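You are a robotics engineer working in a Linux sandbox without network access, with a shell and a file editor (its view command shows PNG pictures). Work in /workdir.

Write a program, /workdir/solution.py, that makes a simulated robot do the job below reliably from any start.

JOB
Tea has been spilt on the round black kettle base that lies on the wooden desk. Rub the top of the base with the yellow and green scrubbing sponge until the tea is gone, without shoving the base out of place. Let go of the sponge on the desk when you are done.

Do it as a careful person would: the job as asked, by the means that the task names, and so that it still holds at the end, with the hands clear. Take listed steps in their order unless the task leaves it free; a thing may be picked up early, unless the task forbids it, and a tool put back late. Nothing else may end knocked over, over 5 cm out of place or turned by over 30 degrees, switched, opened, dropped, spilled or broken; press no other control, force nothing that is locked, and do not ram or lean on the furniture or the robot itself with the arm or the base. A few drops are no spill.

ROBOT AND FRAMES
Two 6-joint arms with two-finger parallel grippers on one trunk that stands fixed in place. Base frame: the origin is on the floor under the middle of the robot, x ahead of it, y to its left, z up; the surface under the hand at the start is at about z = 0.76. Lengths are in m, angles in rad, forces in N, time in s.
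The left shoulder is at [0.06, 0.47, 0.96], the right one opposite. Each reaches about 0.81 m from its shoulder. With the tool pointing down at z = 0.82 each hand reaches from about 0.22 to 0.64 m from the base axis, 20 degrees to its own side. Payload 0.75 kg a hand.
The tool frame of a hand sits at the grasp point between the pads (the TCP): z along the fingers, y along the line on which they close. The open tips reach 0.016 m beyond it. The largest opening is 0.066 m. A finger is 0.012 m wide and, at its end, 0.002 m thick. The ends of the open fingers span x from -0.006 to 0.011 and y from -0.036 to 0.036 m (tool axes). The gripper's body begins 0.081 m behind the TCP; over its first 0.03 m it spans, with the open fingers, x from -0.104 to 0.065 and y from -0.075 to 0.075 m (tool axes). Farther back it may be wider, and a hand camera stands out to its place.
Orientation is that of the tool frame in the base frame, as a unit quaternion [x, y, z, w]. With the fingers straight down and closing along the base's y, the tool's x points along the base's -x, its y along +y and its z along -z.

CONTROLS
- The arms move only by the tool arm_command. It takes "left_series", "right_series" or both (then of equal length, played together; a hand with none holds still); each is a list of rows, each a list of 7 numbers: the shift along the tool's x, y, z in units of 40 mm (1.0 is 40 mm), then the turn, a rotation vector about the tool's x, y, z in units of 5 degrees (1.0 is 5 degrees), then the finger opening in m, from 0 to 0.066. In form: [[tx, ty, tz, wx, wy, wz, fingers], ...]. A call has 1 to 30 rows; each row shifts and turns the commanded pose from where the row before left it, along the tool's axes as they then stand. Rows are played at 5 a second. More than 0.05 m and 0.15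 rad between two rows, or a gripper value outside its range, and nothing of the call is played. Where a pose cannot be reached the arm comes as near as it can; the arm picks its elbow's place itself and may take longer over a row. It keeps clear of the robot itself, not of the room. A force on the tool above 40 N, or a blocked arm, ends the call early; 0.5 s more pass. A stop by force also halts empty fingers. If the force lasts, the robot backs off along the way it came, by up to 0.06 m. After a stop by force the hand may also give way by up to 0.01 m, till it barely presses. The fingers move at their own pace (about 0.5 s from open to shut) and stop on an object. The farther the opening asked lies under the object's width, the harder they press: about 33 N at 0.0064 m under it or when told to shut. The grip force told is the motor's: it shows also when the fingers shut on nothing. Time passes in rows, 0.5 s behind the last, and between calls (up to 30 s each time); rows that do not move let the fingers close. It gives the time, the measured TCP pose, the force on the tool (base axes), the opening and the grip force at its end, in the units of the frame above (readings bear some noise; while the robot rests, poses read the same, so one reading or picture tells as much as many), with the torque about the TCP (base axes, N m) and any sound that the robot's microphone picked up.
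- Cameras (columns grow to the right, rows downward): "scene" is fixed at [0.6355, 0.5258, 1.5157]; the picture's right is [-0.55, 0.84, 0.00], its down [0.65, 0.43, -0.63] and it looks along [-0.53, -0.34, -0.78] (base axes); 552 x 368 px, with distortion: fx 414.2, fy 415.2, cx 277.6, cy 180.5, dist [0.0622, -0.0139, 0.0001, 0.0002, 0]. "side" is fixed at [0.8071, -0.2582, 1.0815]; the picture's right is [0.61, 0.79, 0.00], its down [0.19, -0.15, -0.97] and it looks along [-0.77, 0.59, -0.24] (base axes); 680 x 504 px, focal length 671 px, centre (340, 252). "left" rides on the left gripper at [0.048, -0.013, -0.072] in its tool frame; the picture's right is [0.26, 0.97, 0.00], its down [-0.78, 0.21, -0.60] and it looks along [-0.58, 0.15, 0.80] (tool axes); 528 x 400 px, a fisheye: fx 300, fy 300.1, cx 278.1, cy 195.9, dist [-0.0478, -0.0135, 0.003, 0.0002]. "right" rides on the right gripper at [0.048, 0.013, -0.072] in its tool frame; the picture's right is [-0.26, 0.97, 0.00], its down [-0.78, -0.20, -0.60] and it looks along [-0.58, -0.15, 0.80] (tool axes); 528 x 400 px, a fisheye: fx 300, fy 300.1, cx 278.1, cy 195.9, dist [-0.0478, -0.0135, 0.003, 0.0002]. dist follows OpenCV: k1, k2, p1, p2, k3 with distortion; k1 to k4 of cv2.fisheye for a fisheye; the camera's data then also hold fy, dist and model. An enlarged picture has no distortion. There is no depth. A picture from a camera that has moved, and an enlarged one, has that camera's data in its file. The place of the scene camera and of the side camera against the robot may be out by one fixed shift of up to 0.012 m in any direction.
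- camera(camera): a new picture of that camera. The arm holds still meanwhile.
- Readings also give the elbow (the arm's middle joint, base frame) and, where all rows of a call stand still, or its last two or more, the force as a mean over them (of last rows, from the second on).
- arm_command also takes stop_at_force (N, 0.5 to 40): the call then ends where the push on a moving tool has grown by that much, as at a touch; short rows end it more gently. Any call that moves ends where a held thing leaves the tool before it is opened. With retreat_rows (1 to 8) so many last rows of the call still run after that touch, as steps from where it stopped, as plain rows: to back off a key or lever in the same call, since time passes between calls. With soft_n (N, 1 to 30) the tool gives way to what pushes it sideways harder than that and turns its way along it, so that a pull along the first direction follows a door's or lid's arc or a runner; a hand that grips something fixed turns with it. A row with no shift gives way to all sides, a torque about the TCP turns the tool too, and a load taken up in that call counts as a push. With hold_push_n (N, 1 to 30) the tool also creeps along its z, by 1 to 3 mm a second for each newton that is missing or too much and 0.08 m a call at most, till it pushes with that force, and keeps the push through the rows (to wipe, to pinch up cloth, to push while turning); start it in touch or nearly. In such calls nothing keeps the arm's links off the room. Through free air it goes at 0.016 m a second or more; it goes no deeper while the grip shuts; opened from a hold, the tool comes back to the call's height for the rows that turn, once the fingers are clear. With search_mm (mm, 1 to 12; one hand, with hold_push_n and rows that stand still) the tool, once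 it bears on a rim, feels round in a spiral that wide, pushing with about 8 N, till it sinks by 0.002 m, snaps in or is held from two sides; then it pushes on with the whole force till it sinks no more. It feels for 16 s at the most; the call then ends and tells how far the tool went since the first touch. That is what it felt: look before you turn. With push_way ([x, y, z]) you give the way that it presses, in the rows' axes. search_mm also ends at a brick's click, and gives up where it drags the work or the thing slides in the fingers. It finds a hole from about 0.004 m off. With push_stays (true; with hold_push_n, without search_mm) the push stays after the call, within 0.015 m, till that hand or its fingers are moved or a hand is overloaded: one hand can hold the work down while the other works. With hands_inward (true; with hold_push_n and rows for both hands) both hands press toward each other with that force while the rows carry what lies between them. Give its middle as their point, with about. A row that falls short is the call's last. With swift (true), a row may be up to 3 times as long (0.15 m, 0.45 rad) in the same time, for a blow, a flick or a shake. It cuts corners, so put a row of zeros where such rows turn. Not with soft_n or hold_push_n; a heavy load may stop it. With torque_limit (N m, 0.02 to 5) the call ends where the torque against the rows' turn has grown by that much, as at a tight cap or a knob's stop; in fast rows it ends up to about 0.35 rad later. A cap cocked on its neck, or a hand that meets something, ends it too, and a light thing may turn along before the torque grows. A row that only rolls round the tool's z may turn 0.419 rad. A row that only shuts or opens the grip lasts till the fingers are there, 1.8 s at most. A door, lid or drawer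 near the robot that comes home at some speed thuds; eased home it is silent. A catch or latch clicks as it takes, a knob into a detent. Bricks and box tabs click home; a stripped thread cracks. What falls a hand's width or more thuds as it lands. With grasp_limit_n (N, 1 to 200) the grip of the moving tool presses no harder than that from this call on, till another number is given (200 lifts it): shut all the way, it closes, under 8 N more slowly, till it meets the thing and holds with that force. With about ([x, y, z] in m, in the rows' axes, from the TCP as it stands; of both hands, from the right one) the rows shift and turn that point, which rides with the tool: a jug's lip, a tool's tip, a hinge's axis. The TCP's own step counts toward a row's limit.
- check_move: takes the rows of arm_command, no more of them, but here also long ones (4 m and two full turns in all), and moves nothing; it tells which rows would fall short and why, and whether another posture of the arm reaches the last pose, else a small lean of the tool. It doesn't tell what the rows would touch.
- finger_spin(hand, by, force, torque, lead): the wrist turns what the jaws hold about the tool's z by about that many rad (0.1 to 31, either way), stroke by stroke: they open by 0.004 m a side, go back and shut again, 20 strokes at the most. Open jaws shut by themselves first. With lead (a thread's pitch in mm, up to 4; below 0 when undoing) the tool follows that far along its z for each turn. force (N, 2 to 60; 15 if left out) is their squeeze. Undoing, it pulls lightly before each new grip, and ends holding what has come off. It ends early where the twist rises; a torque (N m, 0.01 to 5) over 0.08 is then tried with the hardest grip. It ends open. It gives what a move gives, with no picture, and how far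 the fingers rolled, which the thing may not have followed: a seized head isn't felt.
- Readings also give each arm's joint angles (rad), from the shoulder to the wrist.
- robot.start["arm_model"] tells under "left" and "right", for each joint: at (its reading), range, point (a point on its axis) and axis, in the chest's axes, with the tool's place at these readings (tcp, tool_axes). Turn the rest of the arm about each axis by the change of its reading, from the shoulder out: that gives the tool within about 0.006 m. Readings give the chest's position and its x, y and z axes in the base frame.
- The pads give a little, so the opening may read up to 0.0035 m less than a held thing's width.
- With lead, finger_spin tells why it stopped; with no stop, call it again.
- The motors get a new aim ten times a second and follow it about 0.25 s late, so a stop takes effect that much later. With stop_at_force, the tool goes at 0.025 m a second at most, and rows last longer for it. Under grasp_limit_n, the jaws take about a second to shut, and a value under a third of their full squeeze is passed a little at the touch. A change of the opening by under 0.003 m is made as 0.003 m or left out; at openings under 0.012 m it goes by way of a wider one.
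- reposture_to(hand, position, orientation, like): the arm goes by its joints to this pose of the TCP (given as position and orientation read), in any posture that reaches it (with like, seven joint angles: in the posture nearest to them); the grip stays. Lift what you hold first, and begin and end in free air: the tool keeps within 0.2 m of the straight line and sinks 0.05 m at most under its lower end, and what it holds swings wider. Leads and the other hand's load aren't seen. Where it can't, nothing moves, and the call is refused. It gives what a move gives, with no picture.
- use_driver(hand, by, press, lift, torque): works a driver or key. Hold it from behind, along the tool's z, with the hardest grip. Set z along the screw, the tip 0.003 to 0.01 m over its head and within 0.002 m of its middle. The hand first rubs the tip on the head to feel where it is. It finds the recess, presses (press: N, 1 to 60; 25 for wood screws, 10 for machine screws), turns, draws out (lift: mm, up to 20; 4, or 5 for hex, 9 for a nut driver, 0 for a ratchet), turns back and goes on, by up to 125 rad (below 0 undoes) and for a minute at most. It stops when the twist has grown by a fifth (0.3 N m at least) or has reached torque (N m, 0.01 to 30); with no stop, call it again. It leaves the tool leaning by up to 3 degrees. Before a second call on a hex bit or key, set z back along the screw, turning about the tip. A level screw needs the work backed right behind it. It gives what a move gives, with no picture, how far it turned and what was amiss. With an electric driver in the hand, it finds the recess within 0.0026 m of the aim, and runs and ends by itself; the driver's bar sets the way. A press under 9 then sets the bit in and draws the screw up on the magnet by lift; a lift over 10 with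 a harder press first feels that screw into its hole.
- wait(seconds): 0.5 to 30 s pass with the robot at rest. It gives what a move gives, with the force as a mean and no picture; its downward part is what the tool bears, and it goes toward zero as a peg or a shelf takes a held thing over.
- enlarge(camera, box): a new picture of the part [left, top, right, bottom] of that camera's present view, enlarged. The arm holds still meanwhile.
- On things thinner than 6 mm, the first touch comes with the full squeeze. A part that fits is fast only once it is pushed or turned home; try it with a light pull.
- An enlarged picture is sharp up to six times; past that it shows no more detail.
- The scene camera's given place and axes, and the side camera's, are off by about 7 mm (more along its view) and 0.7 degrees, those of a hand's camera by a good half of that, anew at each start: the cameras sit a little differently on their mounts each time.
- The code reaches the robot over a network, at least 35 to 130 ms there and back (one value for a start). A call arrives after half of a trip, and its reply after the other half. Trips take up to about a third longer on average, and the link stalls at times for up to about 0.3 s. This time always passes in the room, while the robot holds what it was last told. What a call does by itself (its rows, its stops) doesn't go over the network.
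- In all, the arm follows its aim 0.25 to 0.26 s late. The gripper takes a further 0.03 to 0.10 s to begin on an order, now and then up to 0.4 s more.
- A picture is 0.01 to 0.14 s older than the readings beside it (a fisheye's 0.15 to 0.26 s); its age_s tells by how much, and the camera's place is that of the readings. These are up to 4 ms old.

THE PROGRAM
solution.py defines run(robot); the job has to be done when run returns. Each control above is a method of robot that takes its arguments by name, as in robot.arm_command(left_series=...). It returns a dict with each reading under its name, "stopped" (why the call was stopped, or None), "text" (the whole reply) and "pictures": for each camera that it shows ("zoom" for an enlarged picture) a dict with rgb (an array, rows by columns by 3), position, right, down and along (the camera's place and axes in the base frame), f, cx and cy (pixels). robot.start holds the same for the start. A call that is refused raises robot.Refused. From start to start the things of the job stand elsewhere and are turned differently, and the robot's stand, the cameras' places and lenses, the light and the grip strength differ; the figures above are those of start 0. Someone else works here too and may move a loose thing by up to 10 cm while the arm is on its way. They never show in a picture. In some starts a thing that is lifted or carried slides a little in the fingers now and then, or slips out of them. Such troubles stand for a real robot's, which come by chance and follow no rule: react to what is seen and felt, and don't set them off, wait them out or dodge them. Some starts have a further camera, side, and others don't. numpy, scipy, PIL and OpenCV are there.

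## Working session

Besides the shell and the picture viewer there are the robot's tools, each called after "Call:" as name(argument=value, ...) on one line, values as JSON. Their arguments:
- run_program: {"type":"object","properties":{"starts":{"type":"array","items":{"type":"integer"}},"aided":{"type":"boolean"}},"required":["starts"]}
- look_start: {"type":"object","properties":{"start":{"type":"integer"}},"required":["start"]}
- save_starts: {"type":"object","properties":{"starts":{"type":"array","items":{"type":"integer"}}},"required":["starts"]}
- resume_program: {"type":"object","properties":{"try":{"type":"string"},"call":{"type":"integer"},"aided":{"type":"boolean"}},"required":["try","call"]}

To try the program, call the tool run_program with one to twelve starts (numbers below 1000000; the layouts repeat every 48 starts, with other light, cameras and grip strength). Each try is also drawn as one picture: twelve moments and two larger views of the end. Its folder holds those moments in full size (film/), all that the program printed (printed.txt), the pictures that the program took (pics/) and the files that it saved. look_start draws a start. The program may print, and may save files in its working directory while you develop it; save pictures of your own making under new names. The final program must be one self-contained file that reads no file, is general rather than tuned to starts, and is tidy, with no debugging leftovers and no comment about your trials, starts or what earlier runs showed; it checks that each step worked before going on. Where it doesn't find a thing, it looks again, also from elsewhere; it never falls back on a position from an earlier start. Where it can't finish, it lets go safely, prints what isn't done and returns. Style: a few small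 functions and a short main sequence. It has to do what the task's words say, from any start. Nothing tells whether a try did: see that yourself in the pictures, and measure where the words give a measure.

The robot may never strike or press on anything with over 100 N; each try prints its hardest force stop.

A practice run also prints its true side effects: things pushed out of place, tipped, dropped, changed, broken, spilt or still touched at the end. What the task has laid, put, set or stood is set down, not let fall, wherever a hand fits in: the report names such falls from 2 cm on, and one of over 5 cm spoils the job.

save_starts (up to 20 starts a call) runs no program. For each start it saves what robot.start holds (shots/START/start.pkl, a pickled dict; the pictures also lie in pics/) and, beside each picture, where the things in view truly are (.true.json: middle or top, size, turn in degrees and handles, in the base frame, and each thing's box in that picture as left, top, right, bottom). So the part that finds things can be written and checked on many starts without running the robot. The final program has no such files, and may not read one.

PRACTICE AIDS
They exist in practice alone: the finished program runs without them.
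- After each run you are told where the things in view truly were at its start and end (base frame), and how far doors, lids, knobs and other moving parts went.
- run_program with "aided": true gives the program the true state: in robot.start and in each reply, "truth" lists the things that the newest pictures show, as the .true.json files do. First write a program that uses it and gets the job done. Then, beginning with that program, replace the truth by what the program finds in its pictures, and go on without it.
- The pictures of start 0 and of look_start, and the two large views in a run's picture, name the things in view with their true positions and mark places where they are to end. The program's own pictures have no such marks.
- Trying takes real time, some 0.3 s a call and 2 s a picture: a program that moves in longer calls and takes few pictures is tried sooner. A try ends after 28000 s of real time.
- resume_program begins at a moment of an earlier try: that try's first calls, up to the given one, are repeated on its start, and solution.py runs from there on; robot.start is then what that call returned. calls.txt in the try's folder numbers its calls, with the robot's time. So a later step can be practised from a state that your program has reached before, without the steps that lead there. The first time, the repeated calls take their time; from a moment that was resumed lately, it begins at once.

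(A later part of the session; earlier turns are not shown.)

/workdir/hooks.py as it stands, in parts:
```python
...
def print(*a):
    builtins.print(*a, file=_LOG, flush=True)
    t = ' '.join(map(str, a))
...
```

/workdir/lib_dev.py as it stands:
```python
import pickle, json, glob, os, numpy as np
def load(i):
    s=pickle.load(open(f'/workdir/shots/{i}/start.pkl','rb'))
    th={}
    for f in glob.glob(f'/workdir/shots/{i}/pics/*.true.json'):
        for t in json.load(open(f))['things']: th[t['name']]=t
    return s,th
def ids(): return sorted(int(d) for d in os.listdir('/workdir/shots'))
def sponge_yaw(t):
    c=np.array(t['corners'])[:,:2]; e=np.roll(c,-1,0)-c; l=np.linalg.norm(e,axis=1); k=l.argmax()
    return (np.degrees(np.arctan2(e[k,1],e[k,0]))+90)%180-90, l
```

```bash
cd /workdir && cat src/d_hand.py src/e_job.py
```

```text
# ---------------------------------------------------------------- arms

class Hand:
    """One arm, moved by poses of its TCP in the base frame."""

    def __init__(self, robot, side):
        self.robot, self.side, self.fingers = robot, side, OPEN
        start, model = robot.start, robot.start["arm_model"][side]
        chest, chest_axes = np.array(start["chest position"]), np.array(start["chest axes"])
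        self.rest, self.limits = np.array(model["at"])[JOINTS], np.array(model["range"])[JOINTS]
        self.pivots = chest + np.array(model["point"])[JOINTS] @ chest_axes
        self.hinges = np.array(model["axis"])[JOINTS] @ chest_axes
        self.hinges /= np.linalg.norm(self.hinges, axis=1)[:, None]
        self.rest_tcp = chest + np.array(model["tcp"]) @ chest_axes
        self.rest_axes = Rotation.from_matrix((np.array(model["tool_axes"]) @ chest_axes).T).as_matrix()
        self.shoulder = self.pivots[1]
        self.lag, self.shift = np.zeros(6), np.zeros(3)
        self.held = None
        self.read(start)
        view = View(start["pictures"][side])
        self.mount = (view.position - self.position) @ self.axes
        self.brightest = view.brightness

    def read(self, reply):
        self.joints = np.array(reply[self.side + "_joint angles"])[JOINTS]
        self.position = np.array(reply[self.side + "_position"])
        self.axes = Rotation.from_quat(reply[self.side + "_orientation"]).as_matrix()
        self.opening, self.squeeze = reply[self.side + "_opening"], reply[self.side + "_finger_force"]

    def forward(self, joints):
        """The TCP's position and axes at these joint angles, and the Jacobian."""
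        axes, origin, hinges, pivots = np.eye(3), np.zeros(3), [], []
        for hinge, pivot, step in zip(self.hinges, self.pivots, turn(self.hinges * (joints - self.rest)[:, None])):
            hinges.append(axes @ hinge)
            pivots.append(axes @ pivot + origin)
            origin, axes = origin + axes @ (pivot - step @ pivot), axes @ step
        tcp = axes @ self.rest_tcp + origin
        return tcp, axes @ self.rest_axes, np.hstack([np.cross(hinges, tcp - pivots), hinges]).T

    def inverse(self, position, axes, joints):
        for _ in range(30):
            tcp, now, jacobian = self.forward(joints)
            error = np.r_[position - tcp, turn_vector(axes @ now.T)]
            if np.abs(error).max() < 2e-5:
                break
            step = np.linalg.solve(jacobian.T @ jacobian + 1e-5 * np.eye(6), jacobian.T @ error)
            joints = np.clip(joints + step * min(1, 0.3 / np.abs(step).max()), *self.limits.T)
        return joints

    def outward(self, point):
        """The yaw in which the arm points when it reaches for a point."""
        return bearing(point - self.shoulder)

    def yaw(self, position, axes):
        """The yaw of a pose, counted the way round that the wrist can turn."""
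        return nearest(bearing(axes[:, 1]) - np.pi / 2, self.outward(position))

    def reaches(self, position, axes):
        wrist = position - WRIST * axes[:, 2]
        return (np.linalg.norm(wrist - self.shoulder) < REACH and apart(wrist, self.shoulder) > 0.17
                and abs(self.yaw(position, axes) - self.outward(position)) < TWIST)

    def holds(self):
        return self.fingers < OPEN and self.squeeze > 1.5

    def play(self, rows):
        reply = self.robot.arm_command(**{self.side + "_series": rows})
        self.read(reply)
        if reply["stopped"]:
            self.lag = np.zeros(6)
        return reply["stopped"]

    def follow(self, poses):
        """Go through poses, one a row, leading each joint by its play."""
        poses, stops = list(poses), 0
        while poses:
            before, joints, lag, rows, count = self.joints, self.joints, self.lag, [], 0
            aim = self.forward(joints + lag)[:2]
            while count < len(poses) and len(rows) < 26:
                wanted = self.inverse(*poses[count], joints)
                joints, lag, count = wanted, np.clip(lag + 8 * (wanted - joints), -PLAY, PLAY), count + 1
                for to in line(aim, self.forward(joints + lag)[:2], 0.045, 0.14):
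                    shift, twist = (to[0] - aim[0]) @ aim[1], turn_vector(aim[1].T @ to[1])
                    rows.append([*(shift / 0.04).tolist(), *(np.degrees(twist) / 5).tolist(), self.fingers])
                    aim = to
            stopped = self.play(rows)
            if self.fingers < OPEN and not self.holds():
                raise Trouble("the sponge slipped out of the fingers")
            if not stopped:
                dragged = (self.joints - before) * np.sign(lag) > 0.004
                self.lag = np.where(dragged, np.sign(lag) * PLAY, np.clip(joints + lag - self.joints, -PLAY, PLAY))
            elif "held thing" in stopped and stops < 8:     # a soft thing that shifts in the fingers stops the arm too
                count, stops = np.argmin([np.linalg.norm(pose[0] - self.position) + 0.1 * np.linalg.norm(
                    pose[1] - self.axes) for pose in poses[:count]]), stops + 1
            else:
                raise Trouble(f"the {self.side} arm stopped: {stopped}")
            poses = poses[count:]

    def move(self, position, axes=None, step=0.03, about=np.zeros(3)):
        """Go to a pose so that the point about (tool axes) keeps to a straight line."""
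        axes = self.axes if axes is None else axes
        swing = self.yaw(position, axes) - self.yaw(self.position, self.axes)
        tilt = turn_vector(self.axes.T @ turn(-UP * swing) @ axes)
        start, end = self.position + self.axes @ about, position + axes @ about
        count = int(np.ceil(max(np.linalg.norm(end - start) / step, np.hypot(swing, np.linalg.norm(tilt)) / 0.11, 1)))
        shares = np.arange(1, count + 1) / count
        turns = [turn(UP * swing * share) @ self.axes @ turn(tilt * share) for share in shares]
        self.follow((start + (end - start) * share - now @ about, now) for share, now in zip(shares, turns))

    def travel(self, position, axes):
        """Take the empty hand to a pose, over the top of whatever stands on the desk."""
        if apart(position, self.position) > 0.06:
            if self.position[2] < TRAVEL_Z - 0.02:
                self.move(self.raised(self.position, self.axes))
            if position[2] < TRAVEL_Z - 0.02:
                self.move(self.raised(position, axes), axes, step=0.04)
        self.move(position, axes, step=0.04 if position[2] > TRAVEL_Z - 0.02 else 0.02)

    def raised(self, position, axes):
        """The place above a pose at travelling height, drawn in towards the shoulder as far as the reach demands."""
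        above = at_height(position, TRAVEL_Z)
        beyond = np.linalg.norm(above - WRIST * axes[:, 2] - self.shoulder) - REACH
        return above - heading(self.outward(above)) * max(1.2 * beyond, 0)

    def park(self):
        place = at_height(self.shoulder + [0.22, -0.05 * np.sign(self.shoulder[1]), 0], 1.05)
        if np.linalg.norm(place - self.position) > 0.04:
            self.travel(place, fingers_down(0.0))

    def set_fingers(self, opening):
        self.fingers = opening
        for _ in range(3):
            if not self.play([[0] * 6 + [opening]] * 4):
                break

    def look(self):
        """A picture at rest. Those with the fingertips in free air also tell how the camera sits on its mount."""
        self.read(self.robot.wait(seconds=0.5))
        view = View(self.robot.camera(camera=self.side)["pictures"][self.side])
        view.pivot = self.position
        if self.fingers == OPEN and self.position[2] > DESK_Z + 0.09:
            self.brightest = np.maximum(self.brightest, view.brightness)
            self.shift = camera_shift(self.side, view, self.axes, self.brightest)
        view.position = view.position + self.axes @ self.shift
        return view

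    def unhidden(self, view, pixels):
        """Which pixels of this hand's latest view lie clear of its open fingers."""
        rays, camera = view.rays(pixels.astype(float)) @ self.axes, self.mount + self.shift
        crossing = camera + rays * (TIP[2] - camera[2]) / np.maximum(rays[..., 2:], 0.01)
        return view.inside(pixels, 3) & ((np.abs(crossing[..., 1]) < 0.0305) | (crossing[..., 0] > 0.0115))


# ---------------------------------------------------------------- looking for things

def fixed_views(robot):
    names = [name for name in robot.start["pictures"] if name not in ("left", "right")]
    return [View(robot.camera(camera=name)["pictures"][name]) for name in names]


def search(robot, hands, spot, name):
    """Look for a thing from where the cameras are, then with the arms out of the way, then all round each arm."""
    found = spot(fixed_views(robot) + [hand.look() for hand in hands])
    if found is not None:
        return found
    for hand in hands:
        hand.park()
    views = fixed_views(robot)
    for hand in hands:
        for angle in np.sign(hand.shoulder[1]) * np.array([-0.9, 0.0, 0.9, 1.8]):
            hand.travel(at_height(hand.shoulder + 0.3 * heading(angle), 1.05), fingers_down(angle))
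            views.append(hand.look())
            found = spot(views)
            if found is not None:
                return found
        hand.park()
    raise Trouble(f"the {name} is nowhere to be seen")


def make_room(hands, working):
    for hand in hands:
        if hand is not working:
            hand.park()


def look_over_base(hand, base, height, swing):
    """Bring the base into the gap between the fingers and measure it: (view, base), the base None if it isn't there."""
    sight = np.array([-0.41, -hand.mount[1] / (TIP[2] - hand.mount[2]), 1.0])
    for pitch in PITCHES:
        axes = fingers_down(hand.outward(base.middle) + swing, pitch)
        position = base.middle - axes @ (hand.mount + sight * height / -(axes @ sight)[2])
        if hand.reaches(position, axes):
            break
    hand.travel(position, axes)
    view = hand.look()
    return view, fit_base(view, base, 0.13)


def find_base(robot, hands):
    """The hand that is nearer to the base, and the base as it sees it."""
    wrong = []
    for _ in range(3):
        middle = search(robot, hands, lambda views: spot_base(views, wrong), "kettle base")
        hand = min(hands, key=lambda one: apart(one.shoulder, middle))
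        make_room(hands, hand)
        _, base = look_over_base(hand, Base(middle, np.zeros(2)), 0.26, 0.0)
        if base is not None:
            return hand, base
        wrong.append(middle)
    raise Trouble("nothing that looks like the kettle base proves to be it")


def find_tea(hand, base):
    """The base measured anew and the tea on it, as points from its middle. Glare moves between the two looks."""
    steps = np.arange(-DISH_RADIUS, DISH_RADIUS, 0.001)
    dish = at_height(np.stack(np.meshgrid(steps, steps), -1), -RIM_HEIGHT)
    inside, tea = apart(dish, np.zeros(2)) < DISH_RADIUS - 0.002, np.zeros(dish.shape[:2], bool)
    for height, swing in ((0.25, -0.5), (0.23, 0.5)):
        view, base = look_over_base(hand, base, height, swing)
        if base is None:
            raise Trouble("the kettle base is no longer where it was")
        pixels = view.pixels(view.pivot + (base.middle + dish - view.pivot) @ level(base.lean))
        shown = inside & hand.unhidden(view, pixels) & (sample(view.greenness, pixels) < 0.15)
        yellow = np.where(shown, sample(view.yellowness, pixels), np.nan)
        yellow = np.nan_to_num(yellow - np.nanmedian(yellow))
        tea |= cv2.GaussianBlur(yellow, (0, 0), 1.2) > 0.15
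    return base, dish[tea] if tea.sum() > 10 else np.zeros((0, 3))


def map_desk(robot, hand, base, sponge):
    """Look over the desk between the sponge and the base, from its near edge on."""
    between = (base.middle + sponge.middle) / 2
    axes = fingers_down(bearing(between))
    hand.travel(hand.raised(between - 0.14 * heading(bearing(between)), axes), axes)
    views = [View(picture) for picture in robot.start["pictures"].values()] + fixed_views(robot) + [hand.look()]
    return Desk(sponge.middle, bare_desk(views))


def measure_sponge(hand, guess):
    """The sponge as a near picture shows it."""
    view = hand.look()
    for outline in sorted(green_outlines(view), key=len, reverse=True)[:3]:
        outline = outline[hand.unhidden(view, outline)][::3]
        if len(outline) > 30 and apart(view.on_plane(view.rays(outline.mean(0)), guess.middle[2]), guess.middle) < 0.15:
            sponge, misfit = fit_sponge(view, outline)
            if misfit < 2.0:
                return sponge._replace(yaw=nearest(sponge.yaw, guess.yaw, np.pi))
    raise Trouble("the sponge does not lie as it did")


# ---------------------------------------------------------------- handling the sponge

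def grasp_pose(sponge, grip, side=1, roll=0.0, push=0.0):
    """The hand's pose on a lying sponge; it may be rolled so that one finger is low, and that finger pushed inwards."""
    ahead, across = heading(sponge.yaw), heading(sponge.yaw + np.pi / 2) * side
    axes = turn(ahead * roll * side) @ fingers_down(sponge.yaw, grip.pitch)
    low_tip = sponge.middle + ahead * grip.along + across * (push - OPEN / 2) - UP * grip.depth
    return low_tip - axes @ (TIP - [0, side * OPEN / 2, 0]), level(sponge.lean).T @ axes


def can_grasp(hand, sponge, grip):
    stations = (grip._replace(along=0.0, depth=-0.014), grip._replace(along=grip.along + SLIDE, depth=-0.01))
    return all(hand.reaches(*grasp_pose(sponge, station)) for station in stations)


def plan_grasp(hand, sponge, pitches):
    """The sponge with the yaw from which this hand can take it, and the grip; None if it is out of reach."""
    facing = nearest(sponge.yaw, hand.outward(sponge.middle), np.pi)
    plans = ((sponge._replace(yaw=facing + flip), Grip(pitch=pitch))
             for pitch in pitches for flip in (0.0, np.pi))
    return next((plan for plan in plans if can_grasp(hand, *plan)), None)


def slip_over(hand, sponge, grip, side):
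    """The sponge fills the open hand exactly: one finger goes down first and pushes it into line for the other."""
    def pose(roll, push, depth):
        position, axes = grasp_pose(sponge, grip._replace(depth=depth), side, roll, push)
        return position, turn(UP * side * 6 * max(push, 0)) @ axes

    stations = [(hand.position, hand.axes), pose(0.21, -0.005, -0.012), pose(0.21, -0.005, 0.006),
                pose(0.21, 0.004, 0.006), pose(0.0, 0.009, 0.006), pose(0.0, 0.011, grip.depth)]
    legs = [line(start, end, step, 0.045) for start, end, step in
            zip(stations, stations[1:], (0.008, 0.006, 0.004, 0.02, 0.005))]
    hand.follow(legs[0] + legs[1] + legs[1][-1:] + legs[2] + legs[3] + legs[4])


def seat(hand, sponge):
    """Where the fingertips are from the middle of the sponge's top, in its axes, and how far it is turned from them."""
    axes = level(sponge.lean) @ hand.axes
    tip = (hand.position + axes @ TIP - sponge.middle) @ turn(UP * sponge.yaw)
    return tip, nearest(sponge.yaw - hand.yaw(hand.position, axes), 0.0)


def line_up(hand, sponge, depth):
    """Turn the open fingers till they lie square to the sponge, which else wedges in them, and lower them to a depth."""
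    for _ in range(3):
        tip, twist = seat(hand, sponge)
        if abs(twist) < 0.04 and tip[2] + depth < 0.003:
            break
        axes = turn(UP * 0.8 * twist) @ hand.axes
        hand.move(hand.position + (hand.axes - axes) @ TIP - UP * max(tip[2] + depth - 0.001, 0), axes, step=0.003)
        sponge = measure_sponge(hand, sponge)
    return sponge


def pick_up(hand, sponge, grip):
    """Take the sponge by one end, measuring it on the way down, and lift it."""
    side = 1 if np.sin(hand.outward(sponge.middle) - sponge.yaw) > 0 else -1
    hand.travel(*grasp_pose(sponge, grip._replace(along=0.0, depth=-0.06)))
    sponge = measure_sponge(hand, sponge)
    for _ in range(4):
        if not hand.reaches(*grasp_pose(sponge, grip)):
            raise Trouble("the sponge lies out of this hand's reach")
        hover = grasp_pose(sponge, grip._replace(along=0.0, depth=-0.014), side, 0.21, -0.005)
        hand.move(*hover, step=0.02)
        before, sponge = sponge, measure_sponge(hand, sponge)
        if apart(before.middle, sponge.middle) < 0.003 and np.linalg.norm(hand.position - hover[0]) < 0.005:
            break
    slip_over(hand, sponge, grip, side)
    sponge = measure_sponge(hand, sponge)
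    if np.any(np.abs(seat(hand, sponge)[0] - [grip.along, 0, -grip.depth]) > [0.012, 0.006, 0.012]):
        raise Trouble("the fingers did not get round the sponge")
    sponge = line_up(hand, sponge, grip.depth)
    along, _, height = seat(hand, sponge)[0]
    hand.held = grip._replace(along=along, depth=-height), sponge.lean
    hand.set_fingers(SQUEEZE)
    hand.move(hand.position + UP * CARRY, step=0.01)


def carry(hand, position, axes):
    """Move the held sponge, turning it about its middle."""
    grip, _ = hand.held
    hand.move(position, axes, step=0.02, about=TIP + turn([0, grip.pitch, 0]) @ [grip.along, 0, 0])


def sponge_at_fingers(hand):
    """The sponge as it lies at the fingers; None if no sponge lies flat there."""
    try:
        return measure_sponge(hand, Sponge(hand.position, hand.yaw(hand.position, hand.axes), np.zeros(2)))
    except Trouble:
        return None


def clings(hand):
    """Whether the sponge still shows between the raised fingertips, and not as lying on the desk below them."""
    view = hand.look()
    gap = np.stack(np.meshgrid(np.linspace(-0.006, 0.01, 10), np.linspace(-0.031, 0.031, 40)), -1)
    if np.mean(view.read(view.greenness, hand.position + at_height(gap, TIP[2]) @ hand.axes.T) > 0.09) < 0.01:
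        return False
    sponge = sponge_at_fingers(hand)
    return sponge is None or seat(hand, sponge)[0][2] < 0.005


def let_go(hand):
    """Open and slide up off the sponge's end; where it comes along, take it back and seat it anew."""
    for attempt in range(5):
        hand.set_fingers(OPEN)
        hand.held = None
        sponge = sponge_at_fingers(hand)
        if sponge is not None:
            line_up(hand, sponge, 0.0)
        position, axes = hand.position, hand.axes
        hand.move(position + heading(hand.yaw(position, axes)) * SLIDE + UP * 0.035, axes, step=0.006)
        if not clings(hand):
            return
        hand.move(position, axes, step=0.006)
        hand.set_fingers(SQUEEZE)
    raise Trouble("the sponge clings to the fingers")


def free_place(desk, base, hand, taker):
    """Where and how this hand can lay the sponge on bare desk for a taker, near the line from its home to the base."""
    (grip, lean), (home, bare) = hand.held, desk
    way = (base.middle - home)[:2]
    aside = apart(GRID, home[:2] + np.clip((GRID - home[:2]) @ way / (way @ way + 1e-9), 0, 1)[..., None] * way)
    gap = apart(GRID, base.middle) - BASE_RADIUS
    stretch = np.maximum(apart(GRID, hand.shoulder), apart(GRID, taker.shoulder)) - REACH
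    cost = aside + 0.2 * apart(GRID, home) - 0.1 * bare + np.maximum(stretch + 0.06, 0) + np.maximum(0.085 - gap, 0)
    free = (gap > 0.055) & ((aside < 0.035) | (bare > 0.4))
    usable, now = free & (stretch < 0.01), hand.yaw(hand.position, hand.axes)
    for cell in GRID[usable][np.argsort(cost[usable])][:2000]:
        for swing in sorted(np.arange(-12, 12) * np.pi / 12, key=abs):
            sponge = Sponge(at_height(cell, DESK_Z + SPONGE[2]), now + swing, lean)
            spine = cell + np.outer([-0.015, 0.015, 0.015 + SLIDE], heading(sponge.yaw)[:2])
            if (sample(free, (spine - GRID[0, 0])[:, ::-1] / CELL).all()
                    and can_grasp(hand, sponge, grip) and can_take(taker, sponge)):
                return sponge
    raise Trouble("there is no free place for the sponge")


def can_take(hand, sponge):
    """Whether a hand can take the sponge with reach to spare."""
    farther = sponge.middle + 0.015 * heading(hand.outward(sponge.middle))
    return plan_grasp(hand, sponge._replace(middle=farther, lean=np.zeros(2)), (0.0, 0.15)) is not None


def put_down(hand, place):
    position, axes = grasp_pose(place, hand.held[0])
    carry(hand, position + UP * CARRY, axes)
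    hand.move(position + UP * 0.002, axes, step=0.008)
    let_go(hand)


def fetch_sponge(hands, wiper, desk, base, sponge):
    """Get the sponge into the wiping hand; where that cannot reach it, the other hand first brings it over."""
    helper = next(hand for hand in hands if hand is not wiper)
    plan = plan_grasp(wiper, sponge, (0.0, 0.15))
    bringing = None if plan else plan_grasp(helper, sponge, PITCHES)
    if bringing:
        make_room(hands, helper)
        pick_up(helper, *bringing)
        sponge = free_place(desk, base, helper, wiper)
        put_down(helper, sponge)
    plan = plan or plan_grasp(wiper, sponge._replace(lean=np.zeros(2)), PITCHES)
    if not plan:
        raise Trouble("the sponge lies out of reach")
    make_room(hands, wiper)
    pick_up(wiper, *plan)


# ---------------------------------------------------------------- rubbing

def rub_pose(hand, base, yaw, tilt, out, height):
    """The pose with the sponge's free edge that far out from the base's middle and that high over its top."""
    grip, _ = hand.held
    edge = base.middle - heading(yaw) * out + UP * (height - RIM_HEIGHT)
    tip = edge + fingers_down(yaw, tilt) @ ([-grip.along, 0, grip.depth] - EDGE)
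    axes = fingers_down(yaw, tilt + grip.pitch)
    return tip - axes @ TIP, level(base.lean).T @ axes


def plan_strokes(hand, base, tea):
    """(yaw, tilt) of overlapping strokes from the base's middle to its rim, over the tea or else all round."""
    strokes = {}
    for yaw in hand.outward(base.middle) + np.linspace(-TWIST, TWIST, 61):
        for tilt in (0.6, 0.45, 0.27):
            if all(hand.reaches(*rub_pose(hand, base, yaw, tilt, out, 0.015)) for out in (0.0, DISH_RADIUS)):
                strokes[yaw] = tilt
    chosen = []
    if not len(tea):
        tea = np.array([heading(angle) for angle in np.linspace(0, 2 * np.pi, 24)]) * 0.04
    while len(tea) and strokes and len(chosen) < 10:
        covered = {yaw: (tea @ heading(yaw) < 0.005) & (np.abs(tea @ heading(yaw + np.pi / 2)) < 0.016)
                   for yaw in strokes}
        best = max(strokes, key=lambda yaw: covered[yaw].sum())
        if not covered[best].any():
            break
        chosen.append((best, strokes[best]))
        tea = tea[~covered[best]]
    return sorted(chosen)


def rub(hand, base, tea, press):
    """Rub out to the rim and back along each stroke, measuring the base before each and easing off if it gives."""
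    strokes = plan_strokes(hand, base, tea)
    if not strokes:
        raise Trouble("the tea is out of reach")
    for number, (yaw, tilt) in enumerate(strokes):
        for _ in range(3):
            carry(hand, *rub_pose(hand, base, yaw, tilt, 0.02, 0.02))
            before, base = base, fit_base(hand.look(), base, 0.13)
            if base is None:
                raise Trouble("the kettle base is no longer where it was")
            if apart(before.middle, base.middle) < 0.012:
                break
        if number and apart(before.middle, base.middle) > 0.008:
            press -= 0.003
        outs = np.linspace(0.0, DISH_RADIUS - 0.008, 14)
        hand.follow([rub_pose(hand, base, yaw, tilt, 0.0, height) for height in np.linspace(0.014, 0.004 - press, 5)]
                    + [rub_pose(hand, base, yaw, tilt, out, 0.004 - press) for out in outs])
        hand.follow([rub_pose(hand, base, yaw, tilt, out, -press) for out in outs[::-1]]
                    + [rub_pose(hand, base, yaw, tilt, 0.0, height) for height in (0.0, 0.01, 0.02)])
    return base


# ---------------------------------------------------------------- the job

def clear_hands(hands, desk, base):
    """After a mishap: lay the sponge down if it is still held, and get the fingers free of it."""
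    for hand in hands:
        for _ in range(3):
            try:
                if hand.holds() and hand.held:
                    hand.move(at_height(hand.position, max(hand.position[2], DESK_Z + 0.075)), step=0.01)
                    put_down(hand, free_place(desk, base, hand, hand))
                elif hand.fingers < OPEN or hand.position[2] < DESK_Z + 0.05:
                    let_go(hand)
                hand.park()
                break
            except (Trouble, hand.robot.Refused) as trouble:
                print(f"While clearing the {hand.side} hand: {trouble}.")


def run(robot):
    hands = [Hand(robot, "left"), Hand(robot, "right")]
    desk, base, rubs, undone = None, None, 0, "the tea is not wiped up"
    for round_ in range(ROUNDS + 1):
        try:
            wiper, base = find_base(robot, hands)
            base, tea = find_tea(wiper, base)
            clean = rubs and not len(tea)
            undone = "the sponge is not seen to lie on the desk" if clean else "the tea is not wiped up"
            sponge = search(robot, hands, spot_sponge, "sponge")
            if clean and apart(sponge.middle, base.middle) > BASE_RADIUS + 0.03:
                wiper.park()
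                print("The tea is gone and the sponge lies on the desk.")
                return
            if round_ < ROUNDS:
                desk = desk or map_desk(robot, wiper, base, sponge)
                fetch_sponge(hands, wiper, desk, base, sponge)
                if not clean:
                    base, rubs = rub(wiper, base, tea, PRESS + 0.002 * min(rubs, 2)), rubs + 1
                put_down(wiper, free_place(desk, base, wiper, wiper))
        except (Trouble, robot.Refused) as trouble:
            print(f"Beginning again: {trouble}.")
            clear_hands(hands, desk, base)
    clear_hands(hands, desk, base)
    print(f"Not done: {undone}.")
```

```bash
cd /workdir && cat hooks.py rep.py mont.py t_free.py
```

```text
# ---- development hooks
np.set_printoptions(precision=4, suppress=True, linewidth=170)
LAST = {}; QUIET = False
def _wrap_robot(robot):
    class R:
        start = robot.start; Refused = robot.Refused
        def __getattr__(self, name):
            f = getattr(robot, name)
            def g(**k):
                r = f(**k)
                for t in r.get('truth') or []: LAST[t['name']] = t
                if 't' in r: LAST['t'] = r['t']; LAST['reply'] = r
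                if r.get('stopped'): print('   STOP', r['stopped'][:110])
                for key in r:
                    if 'reach' in key: print('   REACH', key[:100])
                return r
            return g
    for t in robot.start.get('truth') or []: LAST[t['name']] = t
    return R()
def mm(v): return (np.asarray(v) * 1000).round().astype(int).tolist()
def deg(v): return np.degrees(v).round(1).tolist()
def tru():
    s, b = LAST.get('sponge'), LAST.get('kettle base')
    return f"S{s and mm(s['centre'] + [s['top_z']])} B{b and (mm(b['centre'][:2]), b['yaw'])}"
def st(h, tag=''): print(f"{str(tag):7s} t{LAST.get('t', 0):.0f}", mm(h.position), h.squeeze, tru())
def zoom(robot, cam, P, r=0.07):
    if cam not in zoom.c: zoom.c[cam] = View(robot.camera(camera=cam)['pictures'][cam])
    v = zoom.c[cam]; P = np.array(P, float)
    u = v.pixels(P); k = r / np.linalg.norm(v.position - P) * v.focal[0]; H, W = v.image.shape[:2]
    box = [int(max(0, u[0] - k * 1.3)), int(max(0, u[1] - k)), int(min(W, u[0] + k * 1.3)), int(min(H, u[1] + k))]
    if box[2] - box[0] > 20 and box[3] - box[1] > 20: return robot.enlarge(camera=cam, box=box)
zoom.c = {}
def resume(robot, side='left', grip=OPEN):
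    robot.start.setdefault('pictures', {})
    if side not in robot.start['pictures']: robot.start['pictures'].update(robot.camera(camera=side)['pictures'])
    a = Hand(robot, side); a.grip = grip; return a
import builtins, functools
_LOG = open('log.txt', 'w'); SUM = []
def print(*a):
    builtins.print(*a, file=_LOG, flush=True)
    t = ' '.join(map(str, a))
    if not t.startswith(' ') or ('STOP' in t and 'held thing' not in t) or 'REACH' in t or 'clings True' in t: builtins.print(f"[{LAST.get('t', 0):.0f}]", t[:230])
    elif not QUIET and ('find_tea' in t or 'pick_up' in t and 'TROUBLE' not in t): builtins.print(t.split(' S[')[0].split(' SNone')[0])
def _log(name, show):
    f = globals()[name]
    def g(*a, **k):
        try: r = f(*a, **k)
        except Trouble as e: print(f" t{LAST.get('t', 0):.0f} {name} TROUBLE {e}", tru()); raise
        print(f" t{LAST.get('t', 0):.0f} {name}", show(r, *a)); return r
    globals()[name] = g
def _sp(s): return f"{mm(s.middle)} {deg(s.yaw):.0f} {deg(s.lean)}"
_log('fit_sponge', lambda r, *a: f"{_sp(r[0])} e{r[1]:.2f} n{len(a[1])} {tru()}")
_log('fit_base', lambda r, *a: r and f"{mm(r.middle)} {deg(r.lean)} n{fit_base.dbg[0]} e{fit_base.dbg[1]:.2f} {tru()}")
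_log('find_tea', lambda r, *a: f"{len(r[1])} {len(r[1]) and mm(r[1].mean(0))}")
_log('pick_up', lambda r, h, *a: f"{h.side} {mm(h.held[0])} {h.squeeze} {tru()} shift{mm(h.shift)}")
_log('seat', lambda r, *a: f"{mm(r[0])} {deg(r[1])}")
_log('free_place', lambda r, *a: _sp(r))
_log('clings', lambda r, *a: f"{r} {tru()}")
_log('plan_strokes', lambda r, *a: deg(np.array(r)))
_run = run
def run(robot):
    robot = _wrap_robot(robot)
    try: _run(robot)
    finally:
        b = LAST.get('kettle base')
        if b:
            for cam in ('scene', 'side'):
                if cam in robot.start['pictures']: zoom(robot, cam, b['centre'], 0.09)
import sys,glob,re,os,subprocess
# rep.py RUN : base moves, clings, troubles and a montage of the last looks at the base
run=sys.argv[1]; files=[]
for d in sorted(glob.glob(f'runs/{run}_start*'),key=os.path.getmtime):
    if os.path.exists(d+'/log.txt'):
        t=open(d+'/log.txt').read(); B=re.findall(r'B\(\[(-?\d+), (-?\d+)\], (\S+)\)',t)
        print(d[5:], B[0] if B else None, '->', B[-1] if B else None, 'cling',t.count('clings True'),'trouble',t.count('Beginning'),'stops',t.count('STOP'), 'strokes',[s.count('[')-1 for s in re.findall(r'plan_strokes (.*)',t)])
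    z=sorted(glob.glob(d+'/pics/*zoom*.png'))
    if z: files.append(z[0])
if files: subprocess.run(['python3','mont.py','my/a.png','4','460']+files)
import sys,glob,cv2,numpy as np
# mont.py out cols width files...
out,cols,w=sys.argv[1],int(sys.argv[2]),int(sys.argv[3]); ims=[]
for f in sys.argv[4:]:
    im=cv2.imread(f); im=cv2.resize(im,(w,int(w*im.shape[0]/im.shape[1])),interpolation=cv2.INTER_AREA)
    cv2.putText(im,'/'.join(f.split('/')[-3::2])[:-4] if 'runs' in f else f.split('/')[-1][:-4],(3,14),0,0.45,(255,255,0),1); ims.append(im)
h=max(i.shape[0] for i in ims); ims=[np.pad(i,((0,h-i.shape[0]),(0,0),(0,0))) for i in ims]
while len(ims)%cols: ims.append(ims[0]*0)
cv2.imwrite(out,np.vstack([np.hstack(ims[i:i+cols]) for i in range(0,len(ims),cols)]))
from main import *
from lib_dev import *
import sys, time
class Fake:
    def __init__(s, st): s.start = st
    def camera(s, camera): return s.start
ims=[]; show=[0,1,2,4,11,8,26,12,16,22,24,27,30,33,37,39,41,43,46,47,5002,5004,1000,1001]
for i in ids():
    s,t=load(i); r=Fake(s); L,R=Hand(r,'left'),Hand(r,'right'); V=[View(p) for p in s['pictures'].values()]
    sp=spot_sponge(V); b=Base(spot_base(V,[]),np.zeros(2))
    if 'sponge' in t: sp=sp._replace(middle=at_height(np.array(t['sponge']['centre']),0.79), yaw=np.radians(sponge_yaw(t['sponge'])[0]))
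    if 'kettle base' in t: b=b._replace(middle=at_height(np.array(t['kettle base']['centre']),0.783))
    plan=plan_grasp(L,sp,(0,0.15)); out=f"{i} B{(b.middle[:2]*1000).round()} S{(sp.middle[:2]*1000).round()}"; places=[]; t0=time.time()
    try:
        if not plan:
            p=plan_grasp(R,sp,PITCHES); R.held=p[1],np.zeros(2); R.position,R.axes=grasp_pose(*p)
            q=free_place(V,R,b,sp.middle,L); places.append(q); plan=plan_grasp(L,q,PITCHES)
            out+=f" R p{p[1].pitch} ->{(q.middle[:2]*1000).round()} {np.degrees(q.yaw):.0f}"
        out+=f" L p{plan[1].pitch} {np.degrees(plan[0].yaw):.0f}"
        L.held=plan[1],np.zeros(2); L.position,L.axes=rub_pose(L,b,0.2,0.27,0,0.02)
        q=free_place(V,L,b,sp.middle,L); places.append(q); out+=f" ->{(q.middle[:2]*1000).round()} {np.degrees(q.yaw):.0f}"
    except Exception as e: out+=' '+repr(e)
    if 'rror' in out or 'Trouble' in out: print(out, f"{time.time()-t0:.1f}")
    if i in show:
        im=np.dstack([np.clip(128+bare_desk(V)*100,0,255)]*3).astype(np.uint8); k=3
        im=cv2.resize(im,None,fx=k,fy=k)
        px=lambda p:(int((p[1]+1.1)/CELL*k),int((p[0]+0.5)/CELL*k))
        for one,c in zip([sp]+places[::-1],[(0,160,0),(255,0,0),(0,140,255)]):
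            cs=[px(one.middle+turn(UP*one.yaw)@[a*.048,bb*.033,0]) for a,bb in((1,1),(1,-1),(-1,-1),(-1,1))]; cv2.polylines(im,[np.array(cs)],True,c)
        cv2.circle(im,px(b.middle),18*k,(0,0,255))
        if i!=46: e=b.middle[0]-0.2; cv2.line(im,px((e,-1)),px((e,1)),(0,255,255))
        y0,x0=(int(px(b.middle)[1]-150),int(px(b.middle)[0]-220)) if i!=46 else (px(b.middle)[1]-150,px(b.middle)[0]-150)
        im=im[y0:y0+230,x0:x0+320].copy(); cv2.putText(im,str(i),(3,14),0,0.5,(255,255,0)); ims.append(cv2.resize(im,(320,230)))
cv2.imwrite('my/a.png',np.vstack([np.hstack(ims[i:i+6]) for i in range(0,24,6)]))
```

```bash
cd /workdir && python3 rep.py 028 && cat runs/028_start18/log.txt | cut -c1-200 | head -70
```

```text
028_start14 ('390', '120', '-90.0') -> ('390', '120', '-90.0') cling 1 trouble 0 stops 0 strokes [4]
028_start17 ('390', '120', '-90.0') -> ('390', '120', '-90.0') cling 0 trouble 0 stops 1 strokes [3]
028_start19 ('440', '170', '-90.0') -> ('440', '170', '-90.0') cling 0 trouble 0 stops 2 strokes [3]
028_start7 ('390', '170', '-90.0') -> ('390', '170', '-90.0') cling 0 trouble 0 stops 1 strokes [5]
028_start9 ('440', '170', '-90.0') -> ('440', '170', '-90.0') cling 0 trouble 0 stops 1 strokes [3]
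028_start10 ('440', '170', '-90.0') -> ('440', '170', '-90.0') cling 0 trouble 0 stops 0 strokes [3]
028_start18 ('390', '170', '-90.0') -> ('390', '170', '-90.0') cling 0 trouble 8 stops 0 strokes []
028_start13 ('390', '120', '-90.0') -> ('390', '120', '-90.0') cling 0 trouble 0 stops 0 strokes [4]
028_start2 ('390', '170', '-90.0') -> ('390', '170', '-90.0') cling 0 trouble 0 stops 0 strokes [4]
028_start6 ('390', '170', '-90.0') -> ('390', '170', '-90.0') cling 0 trouble 0 stops 0 strokes [4]
028_start12 ('490', '120', '-90.0') -> ('490', '120', '-90.0') cling 0 trouble 0 stops 1 strokes [5]
028_start15 ('390', '120', '-90.0') -> ('369', '110', '-90.0') cling 0 trouble 1 stops 3 strokes [3]
 t8 fit_base [388, 171, 784] [-2.4, -1.4] n30 e0.45 S[358, -47, 776, 792] B([390, 170], -90.0)
 t11 fit_base [391, 175, 784] [-1.6, -2.2] n29 e0.42 S[358, -47, 776, 792] B([390, 170], -90.0)
 t15 fit_base [389, 171, 783] [-2.8, -1.4] n30 e0.48 S[358, -47, 776, 792] B([390, 170], -90.0)
 t15 find_tea 2446 [-40, 0, -6]
 t30 fit_sponge [361, -41, 790] 16 [-1.6, -1.0] e0.30 n150 S[358, -47, 776, 792] B([390, 170], -90.0)
 t30 pick_up TROUBLE the sponge lies out of this hand's reach S[358, -47, 776, 792] B([390, 170], -90.0)
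Beginning again: the sponge lies out of this hand's reach.
 t43 fit_base [388, 171, 784] [-2.6, -1.6] n31 e0.47 S[358, -47, 776, 792] B([390, 170], -90.0)
 t45 fit_base [390, 175, 784] [-1.3, -2.0] n29 e0.40 S[358, -47, 776, 792] B([390, 170], -90.0)
 t49 fit_base [389, 170, 782] [-2.7, -1.1] n29 e0.45 S[358, -47, 776, 792] B([390, 170], -90.0)
 t49 find_tea 2468 [-40, 0, -6]
 t60 fit_sponge [361, -41, 790] 16 [-1.7, -1.0] e0.31 n159 S[358, -47, 776, 792] B([390, 170], -90.0)
 t60 pick_up TROUBLE the sponge lies out of this hand's reach S[358, -47, 776, 792] B([390, 170], -90.0)
Beginning again: the sponge lies out of this hand's reach.
 t72 fit_base [388, 170, 784] [-2.7, -1.5] n31 e0.45 S[358, -47, 776, 792] B([390, 170], -90.0)
 t75 fit_base [391, 175, 784] [-1.5, -2.2] n29 e0.40 S[358, -47, 776, 792] B([390, 170], -90.0)
 t79 fit_base [388, 170, 782] [-2.9, -1.1] n32 e0.45 S[358, -47, 776, 792] B([390, 170], -90.0)
 t79 find_tea 2432 [-40, 0, -6]
 t89 fit_sponge [361, -41, 790] 16 [-1.6, -1.0] e0.28 n154 S[358, -47, 776, 792] B([390, 170], -90.0)
 t89 pick_up TROUBLE the sponge lies out of this hand's reach S[358, -47, 776, 792] B([390, 170], -90.0)
Beginning again: the sponge lies out of this hand's reach.
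 t102 fit_base [388, 171, 783] [-2.6, -1.4] n31 e0.43 S[358, -47, 776, 792] B([390, 170], -90.0)
 t105 fit_base [391, 174, 784] [-1.7, -2.2] n29 e0.40 S[358, -47, 776, 792] B([390, 170], -90.0)
 t109 fit_base [388, 170, 781] [-2.8, -1.1] n31 e0.48 S[358, -47, 776, 792] B([390, 170], -90.0)
 t109 find_tea 2478 [-40, 0, -6]
 t119 fit_sponge [361, -41, 790] 16 [-1.4, -1.1] e0.30 n161 S[358, -47, 776, 792] B([390, 170], -90.0)
 t119 pick_up TROUBLE the sponge lies out of this hand's reach S[358, -47, 776, 792] B([390, 170], -90.0)
Beginning again: the sponge lies out of this hand's reach.
 t132 fit_base [388, 170, 783] [-2.6, -1.4] n31 e0.43 S[358, -47, 776, 792] B([390, 170], -90.0)
 t135 fit_base [391, 175, 785] [-1.4, -2.3] n29 e0.40 S[358, -47, 776, 792] B([390, 170], -90.0)
 t138 fit_base [389, 170, 782] [-2.9, -1.3] n31 e0.46 S[358, -47, 776, 792] B([390, 170], -90.0)
 t138 find_tea 2460 [-40, 0, -6]
 t149 fit_sponge [361, -41, 790] 16 [-1.5, -0.9] e0.29 n155 S[358, -47, 776, 792] B([390, 170], -90.0)
 t149 pick_up TROUBLE the sponge lies out of this hand's reach S[358, -47, 776, 792] B([390, 170], -90.0)
Beginning again: the sponge lies out of this hand's reach.
 t162 fit_base [388, 170, 784] [-2.7, -1.3] n30 e0.46 S[358, -47, 776, 792] B([390, 170], -90.0)
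 t164 fit_base [392, 174, 785] [-1.7, -2.4] n29 e0.43 S[358, -47, 776, 792] B([390, 170], -90.0)
 t168 fit_base [389, 170, 782] [-2.8, -1.4] n32 e0.45 S[358, -47, 776, 792] B([390, 170], -90.0)
 t168 find_tea 2432 [-40, 0, -6]
 t179 fit_sponge [361, -41, 790] 16 [-1.6, -1.2] e0.29 n155 S[358, -47, 776, 792] B([390, 170], -90.0)
 t179 pick_up TROUBLE the sponge lies out of this hand's reach S[358, -47, 776, 792] B([390, 170], -90.0)
Beginning again: the sponge lies out of this hand's reach.
 t191 fit_base [388, 170, 785] [-2.9, -1.6] n31 e0.48 S[358, -47, 776, 792] B([390, 170], -90.0)
 t194 fit_base [392, 174, 785] [-1.7, -2.4] n28 e0.41 S[358, -47, 776, 792] B([390, 170], -90.0)
 t198 fit_base [388, 170, 781] [-2.8, -1.1] n32 e0.49 S[358, -47, 776, 792] B([390, 170], -90.0)
 t198 find_tea 2441 [-40, 0, -6]
 t208 fit_sponge [361, -41, 790] 16 [-1.6, -1.1] e0.30 n165 S[358, -47, 776, 792] B([390, 170], -90.0)
 t208 pick_up TROUBLE the sponge lies out of this hand's reach S[358, -47, 776, 792] B([390, 170], -90.0)
Beginning again: the sponge lies out of this hand's reach.
 t222 fit_base [387, 170, 784] [-2.8, -1.3] n31 e0.47 S[358, -47, 776, 792] B([390, 170], -90.0)
 t225 fit_base [390, 175, 783] [-1.5, -2.0] n29 e0.39 S[358, -47, 776, 792] B([390, 170], -90.0)
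 t228 fit_base [388, 170, 782] [-2.9, -1.0] n32 e0.47 S[358, -47, 776, 792] B([390, 170], -90.0)
 t228 find_tea 2471 [-40, 0, -6]
 t238 fit_sponge [357, -41, 788] 17 [-0.8, 1.5] e0.28 n137 S[358, -47, 776, 792] B([390, 170], -90.0)
 t241 fit_sponge [356, -43, 789] 17 [-0.9, 2.5] e0.33 n198 S[358, -47, 776, 792] B([390, 170], -90.0)
 t247 fit_sponge [352, -36, 789] 26 [-1.5, 2.6] e0.36 n136 S[354, -41, 776, 792] B([390, 170], -90.0)
 t247 seat [32, 1, -18] 5.2
 t247 seat [32, 1, -18] 5.2
 t249 fit_sponge [352, -36, 789] 26 [-1.0, 2.4] e0.36 n135 S[354, -41, 776, 792] B([390, 170], -90.0)
 t249 seat [29, 1, -21] 0.7
 t249 seat [29, 1, -21] 0.7
 t252 pick_up right [29, 21, 0] 1.8 S[355, -41, 822, 839] B([390, 170], -90.0) shift[0, 1, -2]
 t252 free_place [360, 0, 790] -20 [-1.0, 2.4]
 t259 fit_sponge [357, 0, 788] 160 [-0.5, 1.8] e0.38 n135 S[361, -6, 776, 792] B([390, 170], -90.0)
 t259 seat [29, 0, -21] -0.2
 t264 fit_sponge [397, 3, 801] 146 [13.5, -1.4] e0.32 n150 S[398, -13, 785, 809] B([390, 170], -90.0)
 t264 seat [33, 0, 6] -14.0
 t264 clings False S[398, -13, 785, 809] B([390, 170], -90.0)
 t278 fit_sponge [402, -28, 790] 142 [-1.4, -1.1] e0.28 n96 S[400, -33, 776, 792] B([390, 170], -90.0)
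 t278 pick_up TROUBLE the sponge lies out of this hand's reach S[400, -33, 776, 792] B([390, 170], -90.0)
```

View /workdir/my/a.png

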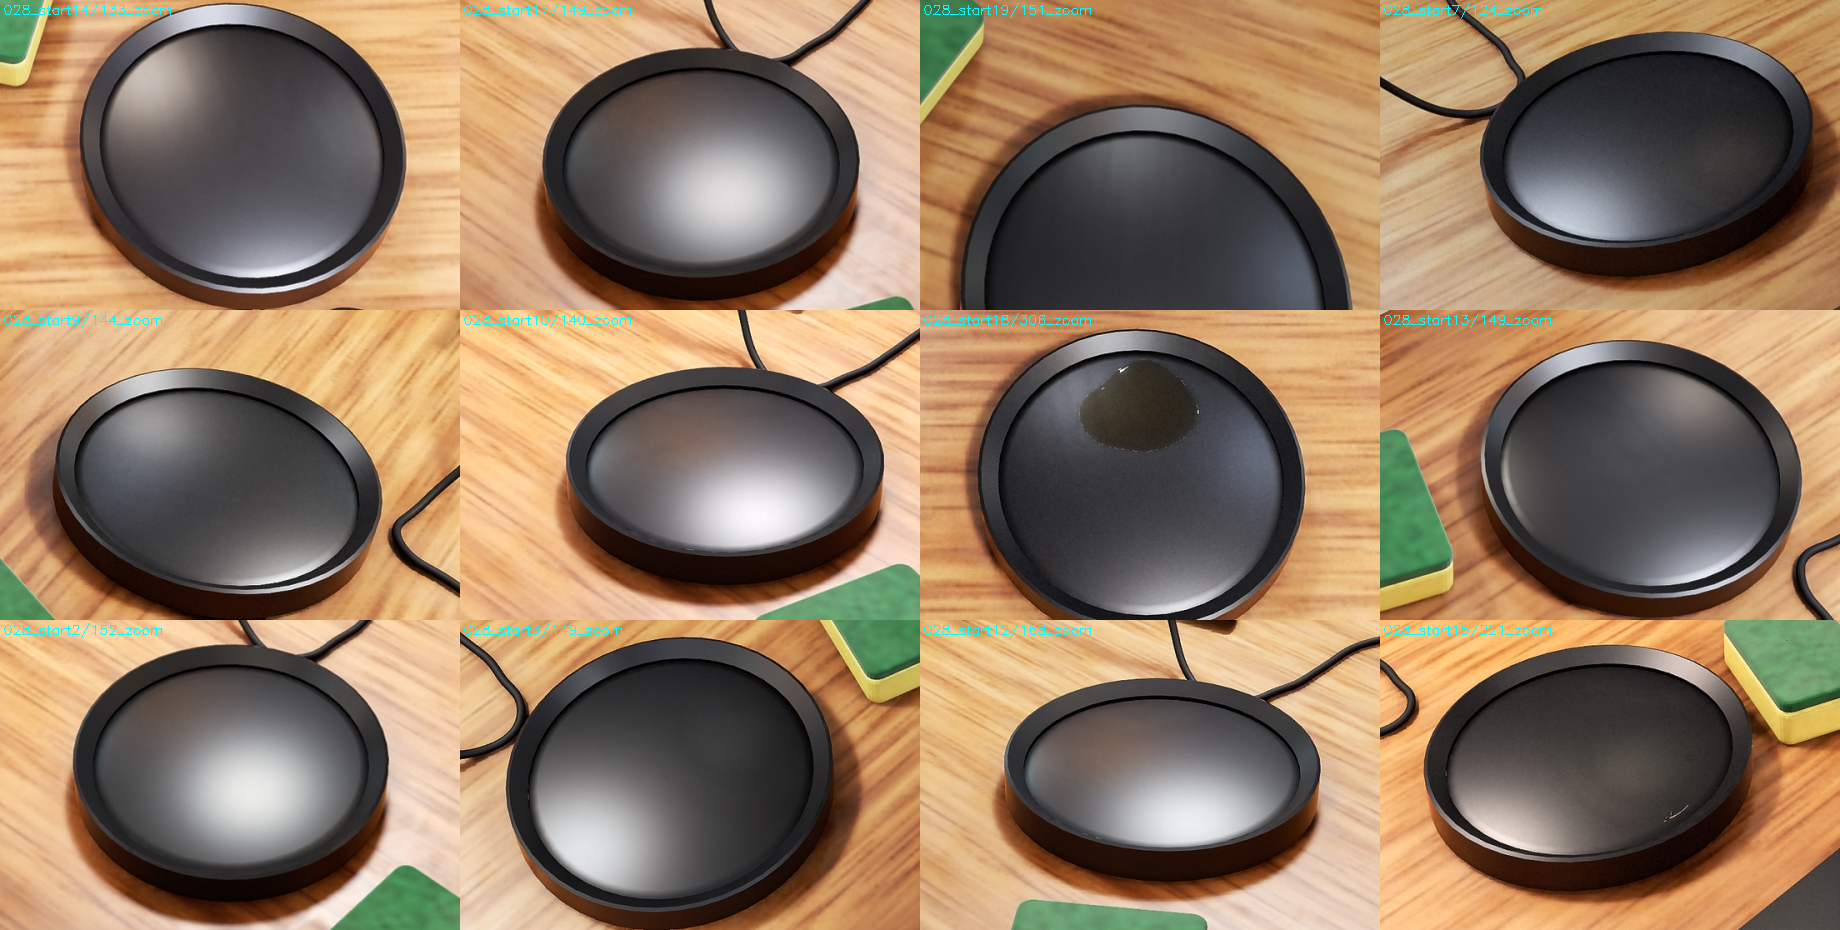

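```bash
cd /workdir && ls runs/028_start15/ runs/028_start15/pics | tail -20 && cut -c1-170 runs/028_start15/log.txt | tail -32; python3 - <<'E'
import cv2,glob,numpy as np
ims=[]
for s in (15,6,10,12):
    for f in sorted(glob.glob(f'runs/028_start{s}/pics/*zoom*.png'))[:1]:
        im=cv2.imread(f); print(f,im.shape); ims.append(cv2.resize(im,(900,int(900*im.shape[0]/im.shape[1]))))
h=max(i.shape[0] for i in ims); ims=[np.pad(i,((0,h-i.shape[0]),(0,0),(0,0))) for i in ims]
cv2.imwrite('my/a.png',np.vstack([np.hstack(ims[:2]),np.hstack(ims[2:4])]))
E
```

```text
209_left.json
209_left.png
212_left.json
212_left.png
213_scene.json
213_scene.png
214_side.json
214_side.png
216_left.json
216_left.png
218_right.json
218_right.png
220_scene.json
220_scene.png
221_zoom.json
221_zoom.png
222_side.json
222_side.png
223_zoom.json
223_zoom.png
 t139 seat [26, 0, -19] -1.9
 t139 seat [26, 0, -19] -1.9
   STOP stopped in row 2 (right hand): the held thing left the tool; the commanded pose is now the measured one
 t144 pick_up right [26, 19, 0] 4.7 S[339, -22, 821, 838] B([390, 120], -90.0) shift[-2, -1, 0]
 t144 free_place [330, -35, 790] 163 [-2.1, 3.7]
 t150 fit_sponge [331, -37, 791] 162 [-0.8, 2.3] e0.36 n135 S[337, -48, 776, 792] B([390, 120], -90.0)
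 t150 seat [27, 1, -18] -1.1
 t154 clings False S[336, -48, 776, 792] B([390, 120], -90.0)
 t172 fit_sponge [329, -59, 789] 162 [4.0, 2.2] e0.28 n148 S[336, -48, 776, 792] B([390, 120], -90.0)
 t174 fit_sponge [333, -58, 792] 162 [3.6, 2.5] e0.34 n213 S[336, -48, 776, 792] B([390, 120], -90.0)
 t176 fit_sponge [333, -58, 793] 162 [3.5, 2.4] e0.32 n207 S[336, -48, 776, 792] B([390, 120], -90.0)
 t182 fit_sponge [330, -67, 789] 167 [5.4, 1.6] e0.42 n141 S[336, -55, 776, 792] B([390, 120], -90.0)
 t182 seat [25, 0, -14] 1.1
 t182 seat [25, 0, -14] 1.1
 t185 fit_sponge [330, -70, 789] 167 [4.1, 1.4] e0.40 n141 S[337, -58, 776, 792] B([390, 120], -90.0)
 t185 seat [25, -2, -21] 0.1
 t185 seat [25, -2, -21] 0.1
   STOP stopped in row 3 (left hand): the held thing left the tool; the commanded pose is now the measured one
 t190 pick_up left [25, 21, 0] 4.4 S[335, -55, 818, 836] B([390, 120], -90.0) shift[5, 5, 0]
 t190 plan_strokes [[-33.4, 15.5], [-3.6, 15.5], [26.2, 15.5]]
 t197 fit_base [386, 113, 785] [1.9, 2.8] n16 e0.54 S[399, 107, 821, 851] B([390, 120], -90.0)
 t208 fit_base [383, 113, 784] [1.8, 2.2] n13 e0.58 S[409, 123, 822, 853] B([390, 120], -90.0)
 t220 fit_base [374, 111, 784] [1.8, 4.8] n13 e0.55 S[404, 133, 824, 855] B([390, 120], -90.0)
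 t228 free_place [330, -35, 790] 161 [4.1, 1.4]
 t241 fit_sponge [331, -37, 790] 159 [3.2, 0.9] e0.54 n141 S[336, -25, 776, 792] B([369, 110], -90.0)
 t241 seat [27, 0, -18] -1.6
 t245 clings False S[335, -24, 776, 792] B([369, 110], -90.0)
 t256 fit_base [365, 99, 784] [2.6, 1.5] n27 e0.40 S[335, -24, 776, 792] B([369, 110], -90.0)
 t259 fit_base [366, 101, 783] [2.9, 1.3] n28 e0.45 S[335, -24, 776, 792] B([369, 110], -90.0)
 t263 fit_base [363, 96, 783] [2.1, 1.7] n27 e0.41 S[335, -24, 776, 792] B([369, 110], -90.0)
 t263 find_tea 0 0
The tea is gone and the sponge lies on the desk.
runs/028_start15/pics/221_zoom.png (372, 552, 3)
runs/028_start6/pics/149_zoom.png (372, 552, 3)
runs/028_start10/pics/140_zoom.png (372, 552, 3)
runs/028_start12/pics/168_zoom.png (372, 552, 3)
```

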